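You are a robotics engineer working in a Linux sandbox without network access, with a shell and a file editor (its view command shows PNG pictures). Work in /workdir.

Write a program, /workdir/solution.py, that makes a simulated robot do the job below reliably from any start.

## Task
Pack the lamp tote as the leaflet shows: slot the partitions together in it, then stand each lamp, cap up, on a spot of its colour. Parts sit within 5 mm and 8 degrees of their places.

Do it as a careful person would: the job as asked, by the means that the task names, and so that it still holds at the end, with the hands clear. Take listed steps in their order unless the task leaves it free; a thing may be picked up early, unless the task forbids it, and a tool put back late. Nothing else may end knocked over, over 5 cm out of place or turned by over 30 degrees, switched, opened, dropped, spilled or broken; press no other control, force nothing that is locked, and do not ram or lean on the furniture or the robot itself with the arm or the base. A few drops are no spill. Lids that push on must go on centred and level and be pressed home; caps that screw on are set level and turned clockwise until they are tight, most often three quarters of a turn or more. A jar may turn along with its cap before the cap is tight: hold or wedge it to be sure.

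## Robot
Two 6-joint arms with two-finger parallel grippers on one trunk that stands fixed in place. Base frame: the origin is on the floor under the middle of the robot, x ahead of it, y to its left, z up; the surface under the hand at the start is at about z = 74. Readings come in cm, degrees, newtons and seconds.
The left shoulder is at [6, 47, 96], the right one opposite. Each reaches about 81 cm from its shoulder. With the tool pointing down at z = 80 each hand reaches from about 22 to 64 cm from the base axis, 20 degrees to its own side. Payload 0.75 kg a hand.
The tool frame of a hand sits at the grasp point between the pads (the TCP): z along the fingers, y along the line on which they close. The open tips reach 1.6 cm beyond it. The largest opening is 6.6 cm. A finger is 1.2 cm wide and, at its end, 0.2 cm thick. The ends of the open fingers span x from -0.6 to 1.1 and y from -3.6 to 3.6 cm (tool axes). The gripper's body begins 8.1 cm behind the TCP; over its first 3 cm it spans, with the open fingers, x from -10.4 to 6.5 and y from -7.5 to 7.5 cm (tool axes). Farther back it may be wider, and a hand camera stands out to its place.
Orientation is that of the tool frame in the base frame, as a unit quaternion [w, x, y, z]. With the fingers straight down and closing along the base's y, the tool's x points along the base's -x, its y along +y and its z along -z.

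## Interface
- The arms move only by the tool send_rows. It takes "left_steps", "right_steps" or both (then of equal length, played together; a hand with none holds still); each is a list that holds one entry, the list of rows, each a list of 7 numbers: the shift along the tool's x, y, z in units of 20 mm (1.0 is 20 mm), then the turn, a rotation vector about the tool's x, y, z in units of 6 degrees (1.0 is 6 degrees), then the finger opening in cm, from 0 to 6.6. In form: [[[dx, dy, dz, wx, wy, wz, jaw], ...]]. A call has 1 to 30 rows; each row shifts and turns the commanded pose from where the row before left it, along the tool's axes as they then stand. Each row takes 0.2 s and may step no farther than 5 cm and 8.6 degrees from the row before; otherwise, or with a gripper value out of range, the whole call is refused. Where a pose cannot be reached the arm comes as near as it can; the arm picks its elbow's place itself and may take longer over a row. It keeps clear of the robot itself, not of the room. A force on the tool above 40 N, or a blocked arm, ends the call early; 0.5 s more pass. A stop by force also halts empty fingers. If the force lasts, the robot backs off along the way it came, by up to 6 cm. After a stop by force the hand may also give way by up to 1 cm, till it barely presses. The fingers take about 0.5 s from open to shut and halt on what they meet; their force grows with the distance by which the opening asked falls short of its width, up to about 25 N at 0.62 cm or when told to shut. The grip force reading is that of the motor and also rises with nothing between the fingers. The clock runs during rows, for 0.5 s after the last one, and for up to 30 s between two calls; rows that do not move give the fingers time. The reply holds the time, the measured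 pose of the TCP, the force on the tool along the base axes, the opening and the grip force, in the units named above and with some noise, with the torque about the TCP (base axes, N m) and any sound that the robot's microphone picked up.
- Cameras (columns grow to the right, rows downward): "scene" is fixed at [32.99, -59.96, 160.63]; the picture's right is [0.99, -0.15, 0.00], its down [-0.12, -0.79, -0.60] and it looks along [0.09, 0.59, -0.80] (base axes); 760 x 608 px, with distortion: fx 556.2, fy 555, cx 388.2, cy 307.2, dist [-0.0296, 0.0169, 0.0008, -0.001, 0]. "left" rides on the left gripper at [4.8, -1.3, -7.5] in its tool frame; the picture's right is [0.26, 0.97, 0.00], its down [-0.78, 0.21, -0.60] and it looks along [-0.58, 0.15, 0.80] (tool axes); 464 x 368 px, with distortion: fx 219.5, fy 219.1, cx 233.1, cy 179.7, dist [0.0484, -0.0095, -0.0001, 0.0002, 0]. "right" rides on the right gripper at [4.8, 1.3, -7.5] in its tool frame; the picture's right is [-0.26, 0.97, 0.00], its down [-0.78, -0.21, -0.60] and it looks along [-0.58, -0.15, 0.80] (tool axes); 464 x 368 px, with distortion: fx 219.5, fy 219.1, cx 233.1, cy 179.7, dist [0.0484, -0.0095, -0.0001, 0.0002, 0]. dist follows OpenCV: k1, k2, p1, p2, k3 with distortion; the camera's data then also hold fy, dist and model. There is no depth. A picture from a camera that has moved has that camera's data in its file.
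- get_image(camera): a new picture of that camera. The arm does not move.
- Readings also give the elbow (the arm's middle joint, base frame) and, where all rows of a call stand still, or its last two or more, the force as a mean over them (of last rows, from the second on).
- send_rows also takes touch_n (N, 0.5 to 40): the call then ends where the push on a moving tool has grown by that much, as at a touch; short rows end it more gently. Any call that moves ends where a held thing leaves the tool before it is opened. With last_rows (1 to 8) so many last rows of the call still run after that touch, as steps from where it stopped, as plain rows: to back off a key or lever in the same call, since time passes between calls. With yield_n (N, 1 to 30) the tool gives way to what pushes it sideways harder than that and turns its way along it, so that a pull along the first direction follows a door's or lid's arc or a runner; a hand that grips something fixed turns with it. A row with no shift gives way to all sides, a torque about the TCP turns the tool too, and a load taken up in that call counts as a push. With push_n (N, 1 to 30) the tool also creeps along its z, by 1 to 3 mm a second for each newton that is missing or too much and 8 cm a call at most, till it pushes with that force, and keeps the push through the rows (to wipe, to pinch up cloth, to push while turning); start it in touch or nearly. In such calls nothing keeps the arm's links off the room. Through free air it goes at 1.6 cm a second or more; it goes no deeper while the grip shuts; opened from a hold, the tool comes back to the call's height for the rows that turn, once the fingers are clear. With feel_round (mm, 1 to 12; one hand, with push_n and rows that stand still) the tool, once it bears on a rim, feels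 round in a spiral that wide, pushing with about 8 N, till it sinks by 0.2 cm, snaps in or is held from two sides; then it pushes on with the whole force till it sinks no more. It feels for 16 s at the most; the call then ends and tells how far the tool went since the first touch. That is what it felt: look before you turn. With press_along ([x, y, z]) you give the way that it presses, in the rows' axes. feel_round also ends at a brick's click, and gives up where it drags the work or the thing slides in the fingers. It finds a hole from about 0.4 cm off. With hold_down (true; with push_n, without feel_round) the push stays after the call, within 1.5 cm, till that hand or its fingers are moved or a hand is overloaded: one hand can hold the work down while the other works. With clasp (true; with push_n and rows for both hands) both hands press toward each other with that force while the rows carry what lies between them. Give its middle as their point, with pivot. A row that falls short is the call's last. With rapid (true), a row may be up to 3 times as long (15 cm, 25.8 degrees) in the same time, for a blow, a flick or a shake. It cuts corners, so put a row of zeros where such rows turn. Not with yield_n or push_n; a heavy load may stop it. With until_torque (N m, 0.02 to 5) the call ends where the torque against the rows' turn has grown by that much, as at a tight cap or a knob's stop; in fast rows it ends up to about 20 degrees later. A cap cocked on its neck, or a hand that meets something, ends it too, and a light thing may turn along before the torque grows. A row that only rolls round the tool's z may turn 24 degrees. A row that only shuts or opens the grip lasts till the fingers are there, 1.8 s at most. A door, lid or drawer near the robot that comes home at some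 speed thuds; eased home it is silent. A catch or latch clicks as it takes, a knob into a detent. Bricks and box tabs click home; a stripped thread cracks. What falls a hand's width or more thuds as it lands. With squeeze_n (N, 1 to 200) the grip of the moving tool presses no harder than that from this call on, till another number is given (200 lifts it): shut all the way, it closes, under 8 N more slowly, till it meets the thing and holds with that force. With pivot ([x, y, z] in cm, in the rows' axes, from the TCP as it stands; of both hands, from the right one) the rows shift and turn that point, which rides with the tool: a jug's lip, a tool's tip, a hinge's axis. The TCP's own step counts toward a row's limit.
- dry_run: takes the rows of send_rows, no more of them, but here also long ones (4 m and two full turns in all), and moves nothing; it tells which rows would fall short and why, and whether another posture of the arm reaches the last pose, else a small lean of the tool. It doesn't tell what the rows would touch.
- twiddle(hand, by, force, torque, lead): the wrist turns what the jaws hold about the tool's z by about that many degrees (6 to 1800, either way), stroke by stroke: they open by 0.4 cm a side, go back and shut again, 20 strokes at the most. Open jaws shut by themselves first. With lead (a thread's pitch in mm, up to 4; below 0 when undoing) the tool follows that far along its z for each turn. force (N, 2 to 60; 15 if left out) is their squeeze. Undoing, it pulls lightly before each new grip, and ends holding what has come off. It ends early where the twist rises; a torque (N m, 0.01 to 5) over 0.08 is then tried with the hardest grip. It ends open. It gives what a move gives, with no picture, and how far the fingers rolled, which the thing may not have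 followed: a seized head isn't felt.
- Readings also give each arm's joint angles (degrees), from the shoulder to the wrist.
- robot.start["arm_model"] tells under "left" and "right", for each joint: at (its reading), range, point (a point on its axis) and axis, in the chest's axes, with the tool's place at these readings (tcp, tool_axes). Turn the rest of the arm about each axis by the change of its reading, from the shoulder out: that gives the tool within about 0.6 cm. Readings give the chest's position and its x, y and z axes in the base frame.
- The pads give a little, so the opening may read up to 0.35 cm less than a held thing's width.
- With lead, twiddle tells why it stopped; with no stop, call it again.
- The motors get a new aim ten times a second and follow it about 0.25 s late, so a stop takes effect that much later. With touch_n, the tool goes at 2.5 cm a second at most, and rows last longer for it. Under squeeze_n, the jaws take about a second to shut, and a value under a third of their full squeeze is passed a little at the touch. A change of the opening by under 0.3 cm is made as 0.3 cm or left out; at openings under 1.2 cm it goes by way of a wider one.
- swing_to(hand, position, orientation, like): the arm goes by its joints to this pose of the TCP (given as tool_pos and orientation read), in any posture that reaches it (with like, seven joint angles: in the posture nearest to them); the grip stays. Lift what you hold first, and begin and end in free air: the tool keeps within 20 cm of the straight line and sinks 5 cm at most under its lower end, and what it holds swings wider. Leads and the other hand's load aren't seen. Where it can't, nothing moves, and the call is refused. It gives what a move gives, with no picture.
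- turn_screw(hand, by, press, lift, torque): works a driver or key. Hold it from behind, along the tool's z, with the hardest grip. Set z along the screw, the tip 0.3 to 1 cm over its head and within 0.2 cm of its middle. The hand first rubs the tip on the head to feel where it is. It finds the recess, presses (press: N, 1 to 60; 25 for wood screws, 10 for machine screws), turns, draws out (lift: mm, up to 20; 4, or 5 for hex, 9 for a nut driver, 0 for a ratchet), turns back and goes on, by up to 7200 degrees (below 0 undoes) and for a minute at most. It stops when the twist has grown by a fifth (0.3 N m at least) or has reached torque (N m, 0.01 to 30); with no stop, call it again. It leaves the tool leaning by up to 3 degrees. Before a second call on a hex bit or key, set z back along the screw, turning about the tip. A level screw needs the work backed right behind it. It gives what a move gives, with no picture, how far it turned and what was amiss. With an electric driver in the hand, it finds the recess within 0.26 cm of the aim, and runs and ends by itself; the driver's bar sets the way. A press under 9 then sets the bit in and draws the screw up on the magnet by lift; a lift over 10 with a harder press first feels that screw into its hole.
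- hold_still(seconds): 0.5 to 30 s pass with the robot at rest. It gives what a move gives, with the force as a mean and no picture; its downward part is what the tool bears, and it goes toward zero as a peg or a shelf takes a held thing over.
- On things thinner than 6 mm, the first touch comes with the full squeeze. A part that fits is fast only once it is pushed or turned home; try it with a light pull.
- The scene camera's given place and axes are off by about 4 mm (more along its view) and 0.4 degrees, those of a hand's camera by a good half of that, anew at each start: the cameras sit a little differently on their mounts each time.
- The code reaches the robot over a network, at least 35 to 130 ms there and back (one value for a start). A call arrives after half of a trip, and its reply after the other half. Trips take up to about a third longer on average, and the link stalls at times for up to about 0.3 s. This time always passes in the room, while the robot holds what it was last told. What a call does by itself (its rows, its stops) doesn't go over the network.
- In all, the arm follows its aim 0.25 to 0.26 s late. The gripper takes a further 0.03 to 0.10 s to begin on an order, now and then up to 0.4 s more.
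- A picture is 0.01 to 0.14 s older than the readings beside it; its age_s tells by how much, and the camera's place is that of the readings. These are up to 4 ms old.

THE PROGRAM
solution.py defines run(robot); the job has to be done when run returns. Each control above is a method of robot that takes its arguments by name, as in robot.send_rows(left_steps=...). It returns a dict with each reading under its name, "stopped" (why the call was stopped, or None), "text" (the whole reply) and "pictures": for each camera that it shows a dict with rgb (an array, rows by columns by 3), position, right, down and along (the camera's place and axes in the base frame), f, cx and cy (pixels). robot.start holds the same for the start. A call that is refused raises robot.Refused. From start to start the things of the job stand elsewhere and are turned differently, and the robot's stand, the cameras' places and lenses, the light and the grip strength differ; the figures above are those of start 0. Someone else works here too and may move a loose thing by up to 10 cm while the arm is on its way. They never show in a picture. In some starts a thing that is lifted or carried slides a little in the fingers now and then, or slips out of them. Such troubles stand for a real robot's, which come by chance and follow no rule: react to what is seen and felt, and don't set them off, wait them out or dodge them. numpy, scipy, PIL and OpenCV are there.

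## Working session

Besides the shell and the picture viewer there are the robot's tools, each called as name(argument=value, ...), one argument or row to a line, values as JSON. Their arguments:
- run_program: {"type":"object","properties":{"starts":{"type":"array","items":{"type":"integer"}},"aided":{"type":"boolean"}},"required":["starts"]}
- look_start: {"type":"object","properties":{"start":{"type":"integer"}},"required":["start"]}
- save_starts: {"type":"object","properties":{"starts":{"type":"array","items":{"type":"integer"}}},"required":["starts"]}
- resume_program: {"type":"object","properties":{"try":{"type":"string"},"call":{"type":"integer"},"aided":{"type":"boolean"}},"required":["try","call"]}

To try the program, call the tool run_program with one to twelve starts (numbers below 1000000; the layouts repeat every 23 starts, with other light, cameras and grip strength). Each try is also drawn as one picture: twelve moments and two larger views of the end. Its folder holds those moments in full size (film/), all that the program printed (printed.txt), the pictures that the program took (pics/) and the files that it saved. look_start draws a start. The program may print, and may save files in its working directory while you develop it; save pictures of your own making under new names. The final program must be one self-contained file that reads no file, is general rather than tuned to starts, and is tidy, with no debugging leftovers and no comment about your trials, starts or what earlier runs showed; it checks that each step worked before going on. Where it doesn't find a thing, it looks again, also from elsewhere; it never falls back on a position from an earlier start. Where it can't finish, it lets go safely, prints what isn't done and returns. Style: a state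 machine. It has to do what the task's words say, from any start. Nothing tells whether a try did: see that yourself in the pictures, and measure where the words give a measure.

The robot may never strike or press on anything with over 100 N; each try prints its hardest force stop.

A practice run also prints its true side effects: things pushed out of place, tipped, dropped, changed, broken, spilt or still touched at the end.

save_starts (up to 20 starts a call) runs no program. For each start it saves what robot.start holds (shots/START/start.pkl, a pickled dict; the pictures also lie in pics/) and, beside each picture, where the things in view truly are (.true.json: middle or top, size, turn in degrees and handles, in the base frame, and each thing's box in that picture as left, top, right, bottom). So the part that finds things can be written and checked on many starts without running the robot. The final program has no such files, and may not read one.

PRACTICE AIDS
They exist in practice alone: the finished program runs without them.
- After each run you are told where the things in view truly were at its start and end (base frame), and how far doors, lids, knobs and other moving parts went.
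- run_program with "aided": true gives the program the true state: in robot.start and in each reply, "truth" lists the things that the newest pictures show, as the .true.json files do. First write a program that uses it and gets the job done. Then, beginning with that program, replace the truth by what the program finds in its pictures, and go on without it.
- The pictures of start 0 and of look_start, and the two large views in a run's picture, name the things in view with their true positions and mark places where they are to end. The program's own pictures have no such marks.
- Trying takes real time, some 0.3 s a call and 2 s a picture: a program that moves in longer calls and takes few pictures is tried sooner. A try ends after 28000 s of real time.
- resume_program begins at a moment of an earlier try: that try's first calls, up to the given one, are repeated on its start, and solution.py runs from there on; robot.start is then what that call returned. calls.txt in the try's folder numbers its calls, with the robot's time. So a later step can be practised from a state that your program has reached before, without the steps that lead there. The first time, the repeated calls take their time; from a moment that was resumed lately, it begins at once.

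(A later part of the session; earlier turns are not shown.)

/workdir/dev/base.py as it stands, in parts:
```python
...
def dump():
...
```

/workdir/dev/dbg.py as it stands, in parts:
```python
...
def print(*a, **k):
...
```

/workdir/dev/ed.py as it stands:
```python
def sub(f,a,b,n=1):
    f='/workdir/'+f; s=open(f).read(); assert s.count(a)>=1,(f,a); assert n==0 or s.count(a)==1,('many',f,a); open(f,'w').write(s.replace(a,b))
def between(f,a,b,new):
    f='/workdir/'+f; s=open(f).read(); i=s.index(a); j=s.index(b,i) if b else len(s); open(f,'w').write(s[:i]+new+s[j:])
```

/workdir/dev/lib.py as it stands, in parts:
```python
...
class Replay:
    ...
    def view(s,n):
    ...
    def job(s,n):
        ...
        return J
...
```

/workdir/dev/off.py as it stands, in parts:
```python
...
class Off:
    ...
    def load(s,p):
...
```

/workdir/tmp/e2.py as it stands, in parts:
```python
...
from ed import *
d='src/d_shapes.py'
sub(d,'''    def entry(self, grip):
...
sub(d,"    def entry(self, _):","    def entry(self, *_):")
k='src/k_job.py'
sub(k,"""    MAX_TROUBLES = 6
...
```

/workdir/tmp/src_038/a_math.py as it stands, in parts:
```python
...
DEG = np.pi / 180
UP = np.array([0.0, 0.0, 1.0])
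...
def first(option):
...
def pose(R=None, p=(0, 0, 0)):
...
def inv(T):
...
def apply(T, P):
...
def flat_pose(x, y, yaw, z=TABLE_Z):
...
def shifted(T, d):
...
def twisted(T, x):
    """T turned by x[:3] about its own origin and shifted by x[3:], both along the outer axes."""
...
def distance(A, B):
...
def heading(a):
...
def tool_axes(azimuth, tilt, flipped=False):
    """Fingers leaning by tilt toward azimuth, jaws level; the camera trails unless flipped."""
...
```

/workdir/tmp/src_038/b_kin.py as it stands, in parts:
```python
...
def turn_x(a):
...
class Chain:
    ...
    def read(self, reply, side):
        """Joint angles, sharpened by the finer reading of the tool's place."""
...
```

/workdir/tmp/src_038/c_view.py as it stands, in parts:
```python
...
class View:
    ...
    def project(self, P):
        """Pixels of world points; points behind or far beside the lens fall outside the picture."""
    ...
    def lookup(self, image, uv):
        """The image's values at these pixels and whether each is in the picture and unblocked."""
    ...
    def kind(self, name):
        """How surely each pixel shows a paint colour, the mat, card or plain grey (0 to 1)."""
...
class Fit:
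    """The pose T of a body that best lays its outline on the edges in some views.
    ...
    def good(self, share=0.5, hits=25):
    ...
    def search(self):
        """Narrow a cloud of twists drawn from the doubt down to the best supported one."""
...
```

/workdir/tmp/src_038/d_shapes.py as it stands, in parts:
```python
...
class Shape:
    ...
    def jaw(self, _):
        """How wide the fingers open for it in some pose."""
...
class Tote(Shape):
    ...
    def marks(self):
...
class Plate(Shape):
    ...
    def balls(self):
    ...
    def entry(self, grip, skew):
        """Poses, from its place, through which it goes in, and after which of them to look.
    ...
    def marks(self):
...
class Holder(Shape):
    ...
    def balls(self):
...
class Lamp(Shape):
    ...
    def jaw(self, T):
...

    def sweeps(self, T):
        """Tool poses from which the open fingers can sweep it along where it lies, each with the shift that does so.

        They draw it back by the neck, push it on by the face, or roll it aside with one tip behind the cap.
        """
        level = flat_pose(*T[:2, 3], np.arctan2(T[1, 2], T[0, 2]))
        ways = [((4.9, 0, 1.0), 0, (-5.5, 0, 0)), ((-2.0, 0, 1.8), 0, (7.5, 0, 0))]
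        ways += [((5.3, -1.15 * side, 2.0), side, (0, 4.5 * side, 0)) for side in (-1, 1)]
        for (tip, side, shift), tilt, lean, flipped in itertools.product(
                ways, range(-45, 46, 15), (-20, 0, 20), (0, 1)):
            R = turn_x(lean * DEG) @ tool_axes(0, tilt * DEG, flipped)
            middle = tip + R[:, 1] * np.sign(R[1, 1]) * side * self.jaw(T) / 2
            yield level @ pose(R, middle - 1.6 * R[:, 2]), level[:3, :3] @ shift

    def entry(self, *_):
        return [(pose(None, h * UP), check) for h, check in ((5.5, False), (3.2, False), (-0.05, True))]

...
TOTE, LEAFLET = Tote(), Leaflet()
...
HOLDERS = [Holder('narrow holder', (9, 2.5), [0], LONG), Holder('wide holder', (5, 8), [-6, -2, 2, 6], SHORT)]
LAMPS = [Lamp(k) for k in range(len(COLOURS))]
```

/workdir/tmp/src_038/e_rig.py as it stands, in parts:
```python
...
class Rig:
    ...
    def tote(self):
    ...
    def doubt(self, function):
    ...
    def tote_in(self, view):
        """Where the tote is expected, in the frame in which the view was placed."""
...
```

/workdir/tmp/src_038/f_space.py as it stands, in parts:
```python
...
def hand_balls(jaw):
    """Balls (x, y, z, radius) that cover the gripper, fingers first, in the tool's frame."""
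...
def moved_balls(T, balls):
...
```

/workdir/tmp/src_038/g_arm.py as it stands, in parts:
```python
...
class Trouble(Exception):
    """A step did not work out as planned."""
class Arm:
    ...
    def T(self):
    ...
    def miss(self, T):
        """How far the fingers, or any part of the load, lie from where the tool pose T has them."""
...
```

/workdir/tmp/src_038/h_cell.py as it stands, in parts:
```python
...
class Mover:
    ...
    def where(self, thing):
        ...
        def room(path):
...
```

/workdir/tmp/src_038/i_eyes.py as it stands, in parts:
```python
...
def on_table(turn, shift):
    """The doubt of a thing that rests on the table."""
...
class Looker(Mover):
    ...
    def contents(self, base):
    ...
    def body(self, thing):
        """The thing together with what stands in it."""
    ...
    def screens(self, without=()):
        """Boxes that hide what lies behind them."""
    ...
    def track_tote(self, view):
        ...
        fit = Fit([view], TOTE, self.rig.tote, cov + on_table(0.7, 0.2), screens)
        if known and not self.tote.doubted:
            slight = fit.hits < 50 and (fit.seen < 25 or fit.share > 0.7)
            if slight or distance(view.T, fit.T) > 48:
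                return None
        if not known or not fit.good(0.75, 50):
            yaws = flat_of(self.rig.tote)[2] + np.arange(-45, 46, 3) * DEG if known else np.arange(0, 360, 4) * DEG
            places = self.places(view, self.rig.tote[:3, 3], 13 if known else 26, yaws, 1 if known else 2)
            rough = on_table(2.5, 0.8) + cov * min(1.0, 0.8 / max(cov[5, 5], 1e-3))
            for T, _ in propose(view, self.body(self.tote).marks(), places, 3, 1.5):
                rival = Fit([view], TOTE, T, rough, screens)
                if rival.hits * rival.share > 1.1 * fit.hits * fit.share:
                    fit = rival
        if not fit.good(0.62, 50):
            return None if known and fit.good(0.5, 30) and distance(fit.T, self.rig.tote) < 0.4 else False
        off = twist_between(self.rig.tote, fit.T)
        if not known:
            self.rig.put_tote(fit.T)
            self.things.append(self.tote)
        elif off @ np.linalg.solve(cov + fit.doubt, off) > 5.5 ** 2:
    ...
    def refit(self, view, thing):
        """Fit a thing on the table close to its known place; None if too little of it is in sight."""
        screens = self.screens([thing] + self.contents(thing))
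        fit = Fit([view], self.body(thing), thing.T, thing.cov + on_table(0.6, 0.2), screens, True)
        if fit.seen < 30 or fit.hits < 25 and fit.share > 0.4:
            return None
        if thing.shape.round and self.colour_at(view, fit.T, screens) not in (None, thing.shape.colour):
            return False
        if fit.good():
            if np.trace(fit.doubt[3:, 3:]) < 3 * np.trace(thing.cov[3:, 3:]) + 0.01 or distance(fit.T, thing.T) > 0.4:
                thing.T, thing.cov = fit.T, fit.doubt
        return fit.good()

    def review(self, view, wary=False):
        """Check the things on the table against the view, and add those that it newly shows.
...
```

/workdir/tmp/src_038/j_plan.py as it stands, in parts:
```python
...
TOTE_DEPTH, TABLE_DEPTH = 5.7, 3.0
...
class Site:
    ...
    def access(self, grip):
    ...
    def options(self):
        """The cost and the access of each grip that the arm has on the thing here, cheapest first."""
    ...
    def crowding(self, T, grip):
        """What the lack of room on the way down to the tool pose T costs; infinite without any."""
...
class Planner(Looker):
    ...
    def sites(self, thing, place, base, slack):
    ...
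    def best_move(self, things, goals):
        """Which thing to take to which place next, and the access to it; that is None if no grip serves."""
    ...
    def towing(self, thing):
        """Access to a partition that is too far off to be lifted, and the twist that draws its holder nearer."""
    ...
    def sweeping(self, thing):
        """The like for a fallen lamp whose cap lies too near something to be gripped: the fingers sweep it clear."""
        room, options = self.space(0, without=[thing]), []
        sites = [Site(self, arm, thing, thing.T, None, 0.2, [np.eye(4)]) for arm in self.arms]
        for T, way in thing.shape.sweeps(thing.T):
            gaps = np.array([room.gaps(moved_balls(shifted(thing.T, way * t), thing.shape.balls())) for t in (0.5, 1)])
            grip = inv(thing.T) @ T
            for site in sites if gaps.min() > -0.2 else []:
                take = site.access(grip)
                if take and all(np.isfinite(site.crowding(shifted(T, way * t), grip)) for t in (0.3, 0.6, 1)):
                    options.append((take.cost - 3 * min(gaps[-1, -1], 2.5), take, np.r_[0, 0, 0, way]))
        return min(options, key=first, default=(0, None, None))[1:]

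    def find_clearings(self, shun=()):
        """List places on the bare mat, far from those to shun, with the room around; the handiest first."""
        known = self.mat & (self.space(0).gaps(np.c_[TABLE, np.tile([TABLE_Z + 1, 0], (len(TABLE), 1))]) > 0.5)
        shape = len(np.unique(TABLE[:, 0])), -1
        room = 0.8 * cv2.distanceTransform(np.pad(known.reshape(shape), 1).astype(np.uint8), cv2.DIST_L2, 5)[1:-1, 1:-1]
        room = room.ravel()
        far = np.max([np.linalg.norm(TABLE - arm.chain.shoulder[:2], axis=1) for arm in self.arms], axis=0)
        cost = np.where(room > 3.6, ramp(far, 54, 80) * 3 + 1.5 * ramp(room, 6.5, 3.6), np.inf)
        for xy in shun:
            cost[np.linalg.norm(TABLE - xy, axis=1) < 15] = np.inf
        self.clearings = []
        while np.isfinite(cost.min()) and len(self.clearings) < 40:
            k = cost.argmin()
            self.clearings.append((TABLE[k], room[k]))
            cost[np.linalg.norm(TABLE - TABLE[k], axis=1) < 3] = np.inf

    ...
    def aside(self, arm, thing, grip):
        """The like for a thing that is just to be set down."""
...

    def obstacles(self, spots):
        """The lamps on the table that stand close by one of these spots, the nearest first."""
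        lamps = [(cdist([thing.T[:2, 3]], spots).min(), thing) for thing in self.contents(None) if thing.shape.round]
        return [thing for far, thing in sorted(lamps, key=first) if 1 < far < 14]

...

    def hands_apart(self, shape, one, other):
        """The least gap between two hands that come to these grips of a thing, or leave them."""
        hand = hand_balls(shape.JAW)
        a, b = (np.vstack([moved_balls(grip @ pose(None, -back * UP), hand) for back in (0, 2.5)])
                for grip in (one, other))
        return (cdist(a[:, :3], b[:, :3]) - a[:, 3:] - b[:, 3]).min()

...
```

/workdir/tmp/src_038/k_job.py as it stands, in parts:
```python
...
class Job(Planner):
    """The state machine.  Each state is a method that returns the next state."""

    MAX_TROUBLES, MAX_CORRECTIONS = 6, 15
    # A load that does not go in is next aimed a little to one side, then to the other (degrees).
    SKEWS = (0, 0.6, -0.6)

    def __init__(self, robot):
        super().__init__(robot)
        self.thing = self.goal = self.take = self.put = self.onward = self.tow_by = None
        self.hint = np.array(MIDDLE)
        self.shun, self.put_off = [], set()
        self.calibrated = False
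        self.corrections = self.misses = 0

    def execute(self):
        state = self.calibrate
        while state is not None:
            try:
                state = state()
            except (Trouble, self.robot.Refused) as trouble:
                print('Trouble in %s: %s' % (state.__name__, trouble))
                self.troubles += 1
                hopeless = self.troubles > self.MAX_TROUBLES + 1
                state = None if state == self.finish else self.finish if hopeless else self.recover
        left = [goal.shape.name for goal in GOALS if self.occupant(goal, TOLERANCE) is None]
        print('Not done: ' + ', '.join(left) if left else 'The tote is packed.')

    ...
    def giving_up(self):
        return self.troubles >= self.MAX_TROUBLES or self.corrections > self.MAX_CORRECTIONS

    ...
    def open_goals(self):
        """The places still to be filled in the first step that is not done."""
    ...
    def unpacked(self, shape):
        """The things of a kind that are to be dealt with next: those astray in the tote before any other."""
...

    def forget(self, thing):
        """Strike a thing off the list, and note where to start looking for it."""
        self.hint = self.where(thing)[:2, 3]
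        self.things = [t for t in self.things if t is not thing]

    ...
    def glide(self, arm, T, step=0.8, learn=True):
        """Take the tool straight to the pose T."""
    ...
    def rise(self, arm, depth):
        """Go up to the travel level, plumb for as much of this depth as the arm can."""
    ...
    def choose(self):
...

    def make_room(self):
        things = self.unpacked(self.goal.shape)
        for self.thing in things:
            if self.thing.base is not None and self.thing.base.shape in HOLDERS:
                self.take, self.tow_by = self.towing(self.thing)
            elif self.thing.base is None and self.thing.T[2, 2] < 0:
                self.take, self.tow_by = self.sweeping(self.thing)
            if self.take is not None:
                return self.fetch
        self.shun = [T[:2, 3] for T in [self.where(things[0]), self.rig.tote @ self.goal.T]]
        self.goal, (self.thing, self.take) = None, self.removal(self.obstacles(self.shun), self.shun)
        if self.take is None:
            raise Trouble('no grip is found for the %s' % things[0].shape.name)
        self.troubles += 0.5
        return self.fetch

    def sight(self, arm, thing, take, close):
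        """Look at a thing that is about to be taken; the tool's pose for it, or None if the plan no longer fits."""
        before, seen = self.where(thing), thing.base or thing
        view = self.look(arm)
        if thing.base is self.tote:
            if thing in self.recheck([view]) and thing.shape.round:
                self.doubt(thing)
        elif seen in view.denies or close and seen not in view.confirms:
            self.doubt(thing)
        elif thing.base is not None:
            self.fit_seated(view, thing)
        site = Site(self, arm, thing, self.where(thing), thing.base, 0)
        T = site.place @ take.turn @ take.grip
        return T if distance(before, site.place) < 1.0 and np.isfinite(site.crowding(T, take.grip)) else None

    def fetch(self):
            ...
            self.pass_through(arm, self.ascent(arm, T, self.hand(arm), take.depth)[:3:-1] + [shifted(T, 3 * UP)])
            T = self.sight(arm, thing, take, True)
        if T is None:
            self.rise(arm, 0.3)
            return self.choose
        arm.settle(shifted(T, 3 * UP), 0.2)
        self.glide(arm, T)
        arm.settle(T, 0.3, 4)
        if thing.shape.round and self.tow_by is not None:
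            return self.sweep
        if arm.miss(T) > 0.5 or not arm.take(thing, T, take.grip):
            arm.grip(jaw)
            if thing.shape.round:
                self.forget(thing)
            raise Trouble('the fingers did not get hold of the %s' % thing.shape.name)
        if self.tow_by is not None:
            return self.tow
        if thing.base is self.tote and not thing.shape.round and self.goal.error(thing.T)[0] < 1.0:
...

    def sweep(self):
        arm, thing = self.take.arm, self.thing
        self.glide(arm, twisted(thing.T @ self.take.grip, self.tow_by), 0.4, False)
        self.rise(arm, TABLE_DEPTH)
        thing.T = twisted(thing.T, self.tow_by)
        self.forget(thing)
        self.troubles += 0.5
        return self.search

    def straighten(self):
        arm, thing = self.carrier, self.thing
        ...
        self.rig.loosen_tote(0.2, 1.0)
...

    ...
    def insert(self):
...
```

```bash
cd /workdir && cat > tmp/t3.py <<'E'
import sys,re; sys.path.insert(0,'/workdir/dev')
from lib import *
from multiprocessing import Pool
def work(run):
    out=[]
    try: r=Replay(run)
    except Exception: return out
    L=open(r.dir+'/log.txt').read().split('\n'); rng=np.random.default_rng(0)
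    for i,l in enumerate(L):
        if l.startswith('FETCH') and 'partition' in l:
            ns=[int(m.group(1)) for x in L[i+1:i+5] for m in [re.match(r'\s+v(\d+) confirms',x)] if m]
            p=np.array([float(x) for x in re.search(r'\[(.*?)\]',l).group(1).split()])
            for n in ns:
                J=r.job(n); v=r.view(n)
                hs=[t for t in J.things if t.shape in HOLDERS]
                th=min(hs,key=lambda t:min([np.linalg.norm(J.where(c)[:3,3]-p) for c in J.contents(t)]+[99]))
                home=th.T.copy()
                tr=[t for t in (v.truth or []) if 'holder' in t['name'] and t['name'].split()[0]==th.shape.name.split()[0]]
                for k in range(4):
                    d=np.zeros(6)
                    if k:
                        a=rng.random()*7; d[3:5]=heading(a)[:2]*rng.uniform(1,6); d[2]=rng.normal()*3*DEG*(k>1)
                    th.T=twisted(home,d)
                    sc=J.screens([th]+J.contents(th)); body=J.body(th)
                    f=Fit([v],body,th.T,th.cov+on_table(0.6,0.2),sc,True)
                    P=apply(f.T,np.vstack([M for kind,M in body.marks() if kind=='card']))
                    c,ok=v.lookup(v.kind('card'),v.project(P))
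                    out.append((run,n,k,th.shape.name,f.hits,f.seen,f.share,distance(f.T,th.T),distance(f.T,home),c[ok].mean() if ok.any() else -1))
                th.T=home
    return out
runs=[d.split('/')[-1] for p in ('029','030','032','033','039') for d in sorted(glob.glob('/workdir/runs/%s_*'%p))]
with Pool(4) as P: R=sum(P.map(work,runs),[])
pickle.dump(R,open('/workdir/tmp/t3.pkl','wb'))
print(len(runs),len(R))
E
nproc; time OMP_NUM_THREADS=1 OPENBLAS_NUM_THREADS=1 python tmp/t3.py; cat > tmp/t4.py <<'E'
import pickle,numpy as np
R=pickle.load(open('/workdir/tmp/t3.pkl','rb'))
for name in ('wide holder','narrow holder'):
    A=np.array([r[4:] for r in R if r[3]==name and r[2]==0]); B=np.array([r[4:] for r in R if r[3]==name and r[2]>0 and r[8]>0.5])
    print(name,len(A),len(B)); print(' right share',np.percentile(A[:,2],[0,1,3,10,25,50]).round(2),'hits',np.percentile(A[:,0],[0,1,3,10,50]))
    print(' wrong share',np.percentile(B[:,2],[50,75,90,97,99,100]).round(2))
    for t in (.3,.35,.4,.45,.5): print('  ',t,(A[:,2]<t).mean().round(3),(B[:,2]>=t).mean().round(3),((B[:,2]>=t)&(B[:,3]<.25)&(B[:,5]>.85)).mean().round(3))
for r in R:
    if r[2]==0 and r[6]<.52: print(r[:6],np.round(r[6:],2))
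E
python tmp/t4.py
```

```text
2
42 1532
wide holder 296 887
 right share [0.   0.47 0.54 0.62 0.68 0.74] hits [  0.    55.6   73.85  84.   110.  ]
 wrong share [0.16 0.24 0.34 0.45 0.52 0.68]
   0.3 0.003 0.15 0.019
   0.35 0.003 0.087 0.014
   0.4 0.003 0.047 0.006
   0.45 0.007 0.03 0.003
   0.5 0.024 0.017 0.001
narrow holder 87 255
 right share [0.53 0.55 0.57 0.62 0.69 0.79] hits [  9.    75.22  88.16  96.   120.  ]
 wrong share [0.12 0.24 0.61 0.73 0.77 0.79]
   0.3 0.0 0.2 0.004
   0.35 0.0 0.192 0.004
   0.4 0.0 0.184 0.004
   0.45 0.0 0.169 0.004
   0.5 0.0 0.161 0.004
('029_start2026', 45, 0, 'wide holder', 89, 182) [0.49 0.09 0.09 0.97]
('033_start3028', 117, 0, 'wide holder', 0, 0) [ 0.  0.  0. -1.]
('039_start3103', 35, 0, 'wide holder', 84, 200) [0.42 0.12 0.12 0.98]
('039_start3103', 36, 0, 'wide holder', 57, 124) [0.46 0.04 0.04 0.91]
('039_start3103', 38, 0, 'wide holder', 100, 201) [0.5  0.16 0.16 0.99]
('039_start3103', 39, 0, 'wide holder', 57, 120) [0.48 0.04 0.04 0.89]
('039_start3103', 41, 0, 'wide holder', 96, 206) [0.47 0.09 0.09 0.97]
real	0m48.225s
user	1m31.093s
sys	0m1.413s
```

```bash
cd /workdir && cat > tmp/t5.py <<'E'
import sys,re; sys.path.insert(0,'/workdir/dev')
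from lib import *
R=pickle.load(open('/workdir/tmp/t3.pkl','rb'))
for name in ('wide holder','narrow holder'):
    B=np.array([r[4:] for r in R if r[3]==name and r[2]>0 and r[8]>0.5])
    print(name,((B[:,2]>=.38)&(B[:,2]<.5)&(B[:,3]<.2)&(B[:,0]>=45)).mean())
for d in sorted(glob.glob('/workdir/runs/0[23][0-9]_*/log.txt')):
    if int(d.split('/')[-2][:3])<29: continue
    L=open(d).read().split('\n')
    for i,l in enumerate(L):
        if 'the tote is not seen' in l:
            r=Replay(d.split('/')[-2])
            for x in L[i-2:i]:
                m=re.match(r'\s+v(\d+) \w+ tote (\w+)',x)
                if m:
                    n=int(m.group(1)); J=r.job(n); v=r.view(n)
                    cov=J.rig.doubt(lambda: J.rig.tote_in(v))
                    f=Fit([v],TOTE,J.rig.tote,cov+on_table(.7,.2),J.screens([J.tote]))
                    t=[t for t in v.truth or [] if 'tote' in t['name']]
                    print(d.split('/')[-2],n,m.group(2),f.hits,f.seen,round(f.share,2),round(distance(f.T,J.rig.tote),2),'true off',t and np.linalg.norm(J.rig.tote[:2,3]-t[0]['centre'][:2]).round(2),'eye z',v.T[2,3].round(1))
E
python tmp/t5.py
```

```text
wide holder 0.0033821871476888386
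narrow holder 0.0
032_start3014 137 False 46 71 0.65 0.03 true off 0.41 eye z 91.0
032_start3014 138 None 11 16 0.69 0.01 true off 0.41 eye z 87.8
032_start3014 142 False 48 74 0.65 0.07 true off 0.39 eye z 91.0
032_start3014 143 None 10 17 0.59 0.0 true off 0.39 eye z 87.9
032_start3014 147 False 47 74 0.64 0.12 true off 0.39 eye z 90.9
032_start3014 148 None 11 19 0.58 0.06 true off 0.39 eye z 88.0
033_start3028 119 False 40 128 0.31 0.03 true off 0.06 eye z 90.2
033_start3028 120 False 68 145 0.47 0.02 true off 0.06 eye z 94.5
039_start3103 161 False 84 117 0.72 0.02 true off 0.34 eye z 85.8
039_start3103 162 None 37 37 1.0 0.03 true off 0.34 eye z 94.4
039_start3103 164 False 88 119 0.74 0.02 true off 0.33 eye z 85.8
039_start3103 165 None 38 38 1.0 0.04 true off 0.33 eye z 94.3
```

```bash
cd /workdir && cat > tmp/p.py <<'E'
import sys; sys.path.insert(0,'/workdir/dev')
from ed import *
sub('src/i_eyes.py','''            rough = on_table(2.5, 0.8) + cov * min(1.0, 0.8 / max(cov[5, 5], 1e-3))
''','''            rough = on_table(2.5, 0.8) + cov * min(1.0, 0.8 / max(cov[5, 5], 1e-3))
            least = fit.share if known and fit.good(0.62, 50) else 0
''')
sub('src/i_eyes.py','''                if rival.hits * rival.share > 1.1 * fit.hits * fit.share:''','''                if rival.share > least and rival.hits * rival.share > 1.1 * fit.hits * fit.share:''')
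sub('src/i_eyes.py','''                thing.T, thing.cov = fit.T, fit.doubt
        return fit.good()
''','''                thing.T, thing.cov = fit.T, fit.doubt
        # From above a holder shows brown on brown, so less of its outline is asked for as long as it has not moved.
        return fit.good() or thing.shape in HOLDERS and fit.good(0.38, 45) and distance(fit.T, thing.T) < 0.2
''')
between('src/d_shapes.py','    def sweeps(self, T):','    def entry(self, *_)','''    def clearance(self, balls):
        """About how far some balls, given in its own frame, keep from it."""
        flank = np.c_[np.r_[self.z, np.linspace(self.NECK, self.HEIGHT, 12)], np.r_[self.r, np.full(12, self.CAP)]]
        beside = np.maximum(np.hypot(balls[:, :1], balls[:, 1:2]) - flank[:, 1], 0)
        return (np.hypot(beside, balls[:, 2:3] - flank[:, 0]) - balls[:, 3:]).min()

    def sweeps(self, T):
        """Grips from which the open fingers can sweep it along where it lies, each with the shift that does so.

        They draw it back by the neck, push it on by the face, or roll it aside with one tip behind the cap.
        """
        level = flat_pose(*T[:2, 3], np.arctan2(T[1, 2], T[0, 2]))
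        ways = [((along, 0, 1.0), 0, (-5.5, 0, 0)) for along in (5.0, 5.7)] + [((-2.0, 0, 1.8), 0, (7.5, 0, 0))]
        ways += [((along, -1.15 * side, 2.0), side, (0, 4.5 * side, 0)) for along in (5.4, 6.2) for side in (-1, 1)]
        for (tip, side, shift), tilt, lean, flipped in itertools.product(
                ways, range(-45, 46, 15), (-20, 0, 20), (0, 1)):
            R = turn_x(lean * DEG) @ tool_axes(0, tilt * DEG, flipped)
            middle = tip + R[:, 1] * np.sign(R[1, 1]) * side * self.jaw(T) / 2
            grip = inv(T) @ level @ pose(R, middle - 1.6 * R[:, 2])
            if self.clearance(moved_balls(grip, hand_balls(self.jaw(T)))) > -0.4:
                yield grip, level[:3, :3] @ shift

''')
between('src/j_plan.py','        for T, way in thing.shape.sweeps','    def find_clearings','''        for grip, way in thing.shape.sweeps(thing.T):
            places = [shifted(thing.T, way * t) for t in (0.3, 0.6, 1)]
            gaps = np.array([room.gaps(moved_balls(place, thing.shape.balls())) for place in places])
            for site in sites if gaps.min() > -0.3 else []:
                take = site.access(grip)
                if take and all(np.isfinite(site.crowding(place @ grip, grip)) for place in places):
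                    options.append((take.cost - 3 * min(gaps[-1, -1], 2.5), take, np.r_[0, 0, 0, way]))
        return min(options, key=first, default=(0, None, None))[1:]

''')
E
python tmp/p.py; cat > tmp/t2.py <<'E'
import sys; sys.path.insert(0,'/workdir/dev')
from lib import *
for run,n in (('032_start3016',148),('033_start3024',157),('039_start3103',119),('039_start3100',143),('039_start3101',179)):
  r=Replay(run); J=r.job(n)
  for th in J.things:
    if th.shape.round and th.base is None and th.T[2,2]<0.9:
        t=time.time(); take,way=J.sweeping(th); print(run,th.T[:3,3],th.T[:3,2],time.time()-t)
        if take: G=th.T@take.grip; print('  ',take.arm.side,take.cost,way[3:],G[:3,3],G[:3,2],G[:3,1],'clear',th.shape.clearance(moved_balls(take.grip,hand_balls(3.5))))
th=[t for t in Replay('032_start3016').job(148).things if t.shape.round and t.T[2,2]<.5][0]
import inspect
S=th.shape; cl=S.clearance; log=[]
S.clearance=lambda b:(log.append(cl(b)),1)[1]
list(S.sweeps(th.T)); L=np.array(log).reshape(-1,7,3,2)
for k in range(len(L)): print(k); print(L[k].reshape(7,6).T.round(2)) if k in (0,1,2,3,5) else 0
E
python tmp/t2.py
```

```text
032_start3016 [53.137 15.899 76.687] [-0.978 -0.116 -0.173] 0.43100976943969727
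   left 7.764065208965609 [-0.529  4.469  0.   ] [48.066 16.329 76.854] [-0.218 -0.358 -0.908] [-0.11   0.933 -0.342] clear -0.3385054131934294
033_start3024 [41.273  3.898 76.705] [ 0.75  -0.642 -0.16 ] 0.7506659030914307
   left 0.5427972894959068 [2.925 3.42  0.   ] [45.159  1.364 77.386] [ 0.38  -0.325 -0.866] [0.65 0.76 0.  ] clear -0.27460483587416856
039_start3103 [33.973 37.786 76.677] [ 0.457 -0.872 -0.172] 1.4002318382263184
   left 5.184620907927232 [-2.554  4.871  0.   ] [35.923 34.066 76.386] [ 0.232 -0.443 -0.866] [0.886 0.464 0.   ] clear -0.18960764598038232
039_start3100 [36.292 13.36  76.747] [ 0.971 -0.126 -0.202] 0.32598018646240234
0
[[ 0.07  0.03 -0.07 -0.17 -0.3  -0.5  -0.83]
 [ 0.05  0.01 -0.12 -0.22 -0.39 -0.63 -0.82]
 [ 0.38  0.34  0.25  0.16  0.05 -0.19 -0.59]
 [ 0.36  0.3   0.2   0.12 -0.05 -0.43 -0.64]
 [ 0.07  0.03 -0.07 -0.17 -0.3  -0.5  -0.83]
 [ 0.05  0.01 -0.12 -0.22 -0.39 -0.63 -0.82]]
1
[[ 0.18  0.18  0.16  0.11 -0.   -0.27 -0.79]
 [ 0.17  0.19  0.17  0.05 -0.12 -0.55 -0.83]
 [ 0.43  0.4   0.4   0.4   0.3   0.06 -0.39]
 [ 0.42  0.39  0.41  0.35  0.2  -0.19 -0.64]
 [ 0.18  0.18  0.16  0.11 -0.   -0.27 -0.79]
 [ 0.17  0.19  0.17  0.05 -0.12 -0.55 -0.83]]
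2
[[-0.64 -0.43  0.15  0.82  1.17  1.3   1.45]
 [-0.63 -0.11  0.53  1.07  1.22  1.34  1.48]
 [-0.54 -0.35  0.19  0.83  1.22  1.36  1.51]
 [-0.47 -0.04  0.54  1.12  1.27  1.4   1.54]
 [-0.64 -0.43  0.15  0.82  1.17  1.3   1.45]
 [-0.63 -0.11  0.53  1.07  1.22  1.34  1.48]]
3
[[-0.21 -0.16 -0.08 -0.1  -0.18 -0.24 -0.34]
 [-0.23 -0.16 -0.07 -0.12 -0.2  -0.24 -0.62]
 [-0.16 -0.13 -0.09 -0.16 -0.21 -0.24 -0.57]
 [-0.16 -0.13 -0.11 -0.18 -0.24 -0.35 -0.69]
 [-0.11 -0.14 -0.2  -0.24 -0.25 -0.42 -0.73]
 [-0.12 -0.16 -0.22 -0.24 -0.34 -0.61 -0.83]]
4
5
[[-0.14 -0.1  -0.03 -0.   -0.07 -0.13 -0.2 ]
 [-0.17 -0.11 -0.03  0.01 -0.06 -0.11 -0.35]
 [-0.11 -0.07 -0.03 -0.04 -0.07 -0.11 -0.24]
 [-0.12 -0.08 -0.04 -0.03 -0.08 -0.1  -0.65]
 [-0.06 -0.06 -0.1  -0.11 -0.1  -0.13 -0.58]
 [-0.08 -0.08 -0.1  -0.09 -0.12 -0.32 -0.83]]
6
```

```bash
cd /workdir && cat > tmp/p.py <<'E'
import sys; sys.path.insert(0,'/workdir/dev')
from ed import *
between('src/d_shapes.py','        ways = [((along, 0, 1.0)','        for (tip, side, shift)','''        ways = [((along, 0, 1.0), 0, (-5.5, 0, 0)) for along in (5.0, 5.7)]
        for side in (-1, 1):
            ways += [((-2.0, 0.4 * side, 1.8), 0, (7.5, 2 * side, 0))]
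            ways += [((along, -behind * side, height), side, (0, 4.5 * side, 0))
                     for along, behind, height in ((5.4, 1.15, 2.0), (6.2, 1.15, 2.0), (5.8, 0.85, 2.25))]
''')
sub('src/d_shapes.py','hand_balls(self.jaw(T)))) > -0.4','hand_balls(self.jaw(T)))) > -0.35')
between('src/k_job.py','    def make_room(self):','    def sight(','''    def make_room(self):
        things, shape = self.unpacked(self.goal.shape) or [self.thing], self.goal.shape
        self.shun = [T[:2, 3] for T in (self.where(things[0]), self.rig.tote @ self.goal.T)]
        self.troubles += 0.5 * shape.round
        if shape.round and self.plan_removal(self.obstacles(self.shun, 9)):
            return self.fetch
        for self.thing in things:
            if self.thing.base is not None and self.thing.base.shape in HOLDERS:
                self.take, self.tow_by = self.towing(self.thing)
            elif self.thing.base is None and self.thing.T[2, 2] < 0:
                self.take, self.tow_by = self.sweeping(self.thing)
            if self.take is not None:
                return self.fetch
        if not self.plan_removal(self.obstacles(self.shun, 14)):
            raise Trouble('no grip is found for the %s' % shape.name)
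        self.troubles += 0.5
        return self.fetch

''')
E
python tmp/p.py; sed -i '/^th=\[t for t in Replay/,$d' tmp/t2.py; python tmp/t2.py; sed -n '/def choose/,/def sight/p' src/k_job.py
```

```text
032_start3016 [53.137 15.899 76.687] [-0.978 -0.116 -0.173] 0.6102023124694824
   left 5.952044268687191 [-0.529  4.469  0.   ] [47.633 16.58  77.104] [-0.218 -0.358 -0.908] [-0.11   0.933 -0.342] clear -0.24536980574362222
033_start3024 [41.273  3.898 76.705] [ 0.75  -0.642 -0.16 ] 0.9473206996917725
   left 0.5037618445804063 [2.925 3.42  0.   ] [45.658  1.332 77.636] [ 0.38  -0.325 -0.866] [0.65 0.76 0.  ] clear -0.24531399907967089
039_start3103 [33.973 37.786 76.677] [ 0.457 -0.872 -0.172] 1.3002469539642334
   left 5.184620907927232 [-2.554  4.871  0.   ] [35.923 34.066 76.386] [ 0.232 -0.443 -0.866] [0.886 0.464 0.   ] clear -0.18960764598038232
039_start3100 [36.292 13.36  76.747] [ 0.971 -0.126 -0.202] 0.8237082958221436
   left 0.768210894961455 [7.695 1.021 0.   ] [33.567 14.116 77.186] [ 0.496 -0.064 -0.866] [0.128 0.992 0.   ] clear 1.3254732501958841
    def choose(self):
        goals = self.open_goals()
        if not goals or self.giving_up:
            return self.finish if goals else self.inspect
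        things, self.tow_by, self.misses = self.unpacked(goals[0].shape), None, 0
        if not things:
            self.put_off.clear()
            raise Trouble('no %s is known' % goals[0].shape.name)
        self.corrections += things[0].base is self.tote
        strays = [lamp for shape in LAMPS if shape is not goals[0].shape
                  for lamp in self.unpacked(shape) if lamp.base is self.tote]
        if strays:
            self.shun, self.goal = [], None
            self.thing, self.take = self.removal(strays, self.shun)
            if self.take is not None:
                return self.fetch
        self.thing, self.goal, self.take = self.best_move(things, goals)
        return self.make_room if self.take is None else self.fetch

    def make_room(self):
        things, shape = self.unpacked(self.goal.shape) or [self.thing], self.goal.shape
        self.shun = [T[:2, 3] for T in (self.where(things[0]), self.rig.tote @ self.goal.T)]
        self.troubles += 0.5 * shape.round
        if shape.round and self.plan_removal(self.obstacles(self.shun, 9)):
            return self.fetch
        for self.thing in things:
            if self.thing.base is not None and self.thing.base.shape in HOLDERS:
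                self.take, self.tow_by = self.towing(self.thing)
            elif self.thing.base is None and self.thing.T[2, 2] < 0:
                self.take, self.tow_by = self.sweeping(self.thing)
            if self.take is not None:
                return self.fetch
        if not self.plan_removal(self.obstacles(self.shun, 14)):
            raise Trouble('no grip is found for the %s' % shape.name)
        self.troubles += 0.5
        return self.fetch

    def sight(self, arm, thing, take, close):
```

```bash
cd /workdir && cat > tmp/p.py <<'E'
import sys; sys.path.insert(0,'/workdir/dev')
from ed import *
between('src/k_job.py','    def choose(self):','    def sight(','''    def choose(self):
        goals = self.open_goals()
        if not goals or self.giving_up:
            return self.finish if goals else self.inspect
        self.due, self.tow_by, self.misses = self.unpacked(goals[0].shape), None, 0
        if not self.due:
            self.put_off.clear()
            raise Trouble('no %s is known' % goals[0].shape.name)
        strays = [lamp for shape in LAMPS for lamp in self.unpacked(shape) if lamp.base is self.tote]
        self.corrections += self.due[0].base is self.tote
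        if self.clear_away([lamp for lamp in strays if lamp not in self.due], []):
            return self.fetch
        self.thing, self.goal, self.take = self.best_move(self.due, goals)
        return self.make_room if self.take is None else self.fetch

    def make_room(self):
        spots = [T[:2, 3] for T in (self.where(self.due[0]), self.rig.tote @ self.goal.T)]
        for thing in self.due:
            if thing.base is not None and thing.base.shape in HOLDERS:
                self.thing, (self.take, self.tow_by) = thing, self.towing(thing)
            elif thing.base is None and thing.T[2, 2] < 0:
                if not self.clear_away(self.lamps_near([apply(thing.T, 6 * UP)[:2]], 7), spots):
                    self.thing, (self.take, self.tow_by) = thing, self.sweeping(thing)
            if self.take is not None:
                return self.fetch
        if not self.clear_away(self.lamps_near(spots, 14), spots):
            raise Trouble('no grip is found for the %s' % self.goal.shape.name)
        return self.fetch

''')
between('src/j_plan.py','    def obstacles(self, spots):','    def hands_apart','')
sub('src/k_job.py','''    def forget(self, thing):''','''    def lamps_near(self, spots, reach):
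        """The lamps on the table, not yet due, that stand close by one of these spots; the nearest first."""
        lamps = [(cdist([thing.T[:2, 3]], spots).min(), thing) for thing in self.contents(None) if thing.shape.round]
        return [thing for far, thing in sorted(lamps, key=first) if far < reach and thing not in self.due]

    def clear_away(self, lamps, shun):
        """Plan to set the first of these lamps aside that can be, far from the spots to shun; tell whether any can."""
        for thing in lamps:
            self.find_clearings(shun)
            for site in self.sites(thing, self.where(thing), thing.base, 0.4).values():
                for _, take in site.options()[:4]:
                    if self.aside(take.arm, thing, take.grip):
                        self.thing, self.goal, self.take, self.shun = thing, None, take, shun
                        self.troubles += 0.5
                        return True
        return False

    def forget(self, thing):''')
sub('src/k_job.py','self.shun, self.put_off = [], set()','self.due, self.shun, self.put_off = [], [], set()')
sub('src/k_job.py','''        if thing.shape.round and self.tow_by is not None:
''','''        if arm.miss(T) <= 0.5 and thing.shape.round and self.tow_by is not None:
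''')
between('src/k_job.py','    def sweep(self):','    def straighten','''    def sweep(self):
        arm, thing = self.take.arm, self.thing
        thing.T = twisted(thing.T, self.tow_by)
        self.forget(thing)
        self.troubles += 0.5
        self.glide(arm, thing.T @ self.take.grip, 0.4, False)
        self.rise(arm, TABLE_DEPTH)
        return self.search

''')
E
python tmp/p.py; python dev/build.py && python dev/lint.py; sed -n '/def sight/,/def carry/p' src/k_job.py; python dev/plantest.py 2>&1 | tail -5; head -20 dev/plantest.py
```

```text
2527 lines
    def sight(self, arm, thing, take, close):
        """Look at a thing that is about to be taken; the tool's pose for it, or None if the plan no longer fits."""
        before, seen = self.where(thing), thing.base or thing
        view = self.look(arm)
        if thing.base is self.tote:
            if thing in self.recheck([view]) and thing.shape.round:
                self.doubt(thing)
        elif seen in view.denies or close and seen not in view.confirms:
            self.doubt(thing)
        elif thing.base is not None:
            self.fit_seated(view, thing)
        site = Site(self, arm, thing, self.where(thing), thing.base, 0)
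        T = site.place @ take.turn @ take.grip
        return T if distance(before, site.place) < 1.0 and np.isfinite(site.crowding(T, take.grip)) else None

    def fetch(self):
        thing, take, arm = self.thing, self.take, self.take.arm
        arm.jaw = jaw = thing.shape.jaw(self.where(thing))
        arm.sync()
        self.travel(arm, self.column_at(arm, self.where(thing) @ take.turn @ take.grip, take.depth))
        T = self.sight(arm, thing, take, False)
        if T is not None:
            self.pass_through(arm, self.ascent(arm, T, self.hand(arm), take.depth)[:3:-1] + [shifted(T, 3 * UP)])
            T = self.sight(arm, thing, take, True)
        if T is None:
            self.rise(arm, 0.3)
            return self.choose
        arm.settle(shifted(T, 3 * UP), 0.2)
        self.glide(arm, T)
        arm.settle(T, 0.3, 4)
        if arm.miss(T) <= 0.5 and thing.shape.round and self.tow_by is not None:
            return self.sweep
        if arm.miss(T) > 0.5 or not arm.take(thing, T, take.grip):
            arm.grip(jaw)
            if thing.shape.round:
                self.forget(thing)
            raise Trouble('the fingers did not get hold of the %s' % thing.shape.name)
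        if self.tow_by is not None:
            return self.tow
        if thing.base is self.tote and not thing.shape.round and self.goal.error(thing.T)[0] < 1.0:
            return self.straighten
        self.rise(arm, take.depth)
        arm.check_load()
        if thing.shape.round:
            self.fit_load(arm, [self.snap(arm)])
        return self.carry

    def tow(self):
        arm, thing, holder = self.carrier, self.thing, self.thing.base
        holder.T, holder.cov = twisted(holder.T, self.tow_by), on_table(2, 0.5)
        upright = pose(turn_z(flat_of(self.take.turn)[2]))
        arm.load = None
        self.glide(arm, holder.T @ thing.T @ upright @ self.take.grip, 0.4, False)
        arm.grip(thing.shape.JAW + 0.6)
        self.rise(arm, TABLE_DEPTH)
        self.look(arm)
        return self.choose

    def sweep(self):
        arm, thing = self.take.arm, self.thing
        thing.T = twisted(thing.T, self.tow_by)
        self.forget(thing)
        self.troubles += 0.5
        self.glide(arm, thing.T @ self.take.grip, 0.4, False)
        self.rise(arm, TABLE_DEPTH)
        return self.search

    def straighten(self):
        arm, thing = self.carrier, self.thing
        local = max((self.goal.T @ turn for turn in thing.shape.TURNS), key=lambda T: T[:3, 0] @ thing.T[:3, 0])
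        self.glide(arm, self.rig.tote @ local @ inv(arm.hold), 0.4, False)
        self.let_go(arm, self.tote, self.rig.tote @ local, TOTE_DEPTH)
        self.rig.loosen_tote(0.2, 1.0)
        self.recheck(self.circle([apply(self.where(thing), 4 * UP)] * 2))
        return self.choose

    def carry(self):
import sys; sys.path.insert(0,'/workdir/dev')
from lib import *
import cam0, traceback
LEAF=pickle.load(open('/workdir/tmp/leaf.pkl','rb')); LEAF[14]=flat_pose(76,-5,0)
class R:
    class Refused(Exception): pass
    def __init__(s,i): s.start=cam0.start(i)
def follow(a,path,learn=True): a.q=path[-1]; a.width=a.jaw; a.n=getattr(a,'n',0)+len(path); return True
def grip(a,jaw,sq=200): a.jaw=a.width=(jaw or (2.5 if a.J.thing.shape.round else .2))
Arm.follow=follow; Arm.grip=grip
class V: pass
def look(J,arm,w=0):
    v=V(); v.confirms=J.things; v.denies=[]; return v
Job.look=look; Job.snap=lambda J,a:None; Job.fit_load=lambda *a:True; Job.watch=lambda *a:[]; Job.recheck=lambda *a:[]; Job.fit_seated=lambda *a:None; Job.circle=lambda *a:[]
def acc(t):
    G=t.grip; p=apply(G,PAD*UP)
    return '%s%s%.0f%s'%(t.arm.side[0].upper(),'' if abs(p[0])<.01 else '(%.1f,%.1f)'%(p[0],p[2]),np.degrees(np.arccos(-G[2,2])),'f' if G[1,1]<0 else '')
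def setup(i,move=None):
    J=Job(R(i)); tr=cam0.truth(i)
    for a in J.arms: a.J=J
```

```bash
cd /workdir && cat > tmp/p.py <<'E'
import sys; sys.path.insert(0,'/workdir/dev')
from ed import *
sub('src/k_job.py','MAX_TROUBLES, MAX_CORRECTIONS = 6, 15','MAX_TROUBLES, MAX_STEPS = 6, 400')
sub('src/k_job.py','self.corrections > self.MAX_CORRECTIONS','self.steps > self.MAX_STEPS')
sub('src/k_job.py','self.corrections = self.misses = 0','self.steps = self.corrections = self.misses = 0')
sub('src/k_job.py','''        while state is not None:
            try:''','''        while state is not None:
            self.steps += 1
            try:''')
E
python tmp/p.py; sed -n 20,80p dev/plantest.py
```

```text
    for a in J.arms: a.J=J
    g=lambda n:[t for t in tr if n in t['name']]
    J.rig.put_tote(tp(g('tote')[0])); J.things.append(J.tote); J.things.append(Thing(LEAFLET,LEAF[i]))
    for h,n in zip(HOLDERS,('long','short')):
        ts=g(n); c=np.mean([t['centre'] for t in ts],0); H=Thing(h,flat_pose(c[0],c[1],ts[0]['yaw']*DEG)); J.things+=[H]+[Thing(h.plate,s,H) for s in h.seats]
    for l in LAMPS:
        ts=g(COLOURS[l.colour]+' ref')
        if len(ts)<2: print('  only',len(ts),l.name); ts=ts+[dict(centre=[30+6*l.colour,56,0],yaw=0)]*(2-len(ts))
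        J.things+=[Thing(l,tp(t)) for t in ts]
    J.mat=(TABLE[:,0]>min(23,min(t['centre'][0] for t in tr)-3))&(abs(TABLE[:,1])<55)
    return J
def play(J,i):
    st=J.choose; o=[]; t0=time.time(); worst=0; n=0
    try:
        while st is not None and st!=J.finish and n<200:
            t=time.time(); nx=st(); worst=max(worst,time.time()-t); n+=1
            if nx==J.fetch: o.append('| '+J.thing.shape.name[:2]+' '+acc(J.take)+('/%.0f'%np.degrees(np.arccos(J.take.turn[2,2])) if J.take.turn[2,2]<.999 else ''))
            if st==J.tow: o.append('TOW'+str(np.round(J.tow_by/([DEG]*3+[1]*3),1)[2:5]))
            if st==J.hand_over: o.append('~'+str(np.round(J.onward[3][:2,3])))
            if st==J.set_down and nx==J.choose: o.append('_'+str(np.round(J.onward[1][:2,3])))
            if st==J.insert and nx==J.choose: o.append('>'+acc(J.put)+':%.1f'%J.put.cost)
            st=nx
    except Trouble as e: o.append('TROUBLE %s %s'%(st.__name__,e))
    except Exception: traceback.print_exc()
    print(i,'%.0fs/%.0f'%(time.time()-t0,worst),' '.join(o),flush=True)
if __name__=='__main__':
    for i in map(int,sys.argv[1:]): play(setup(i),i)
```

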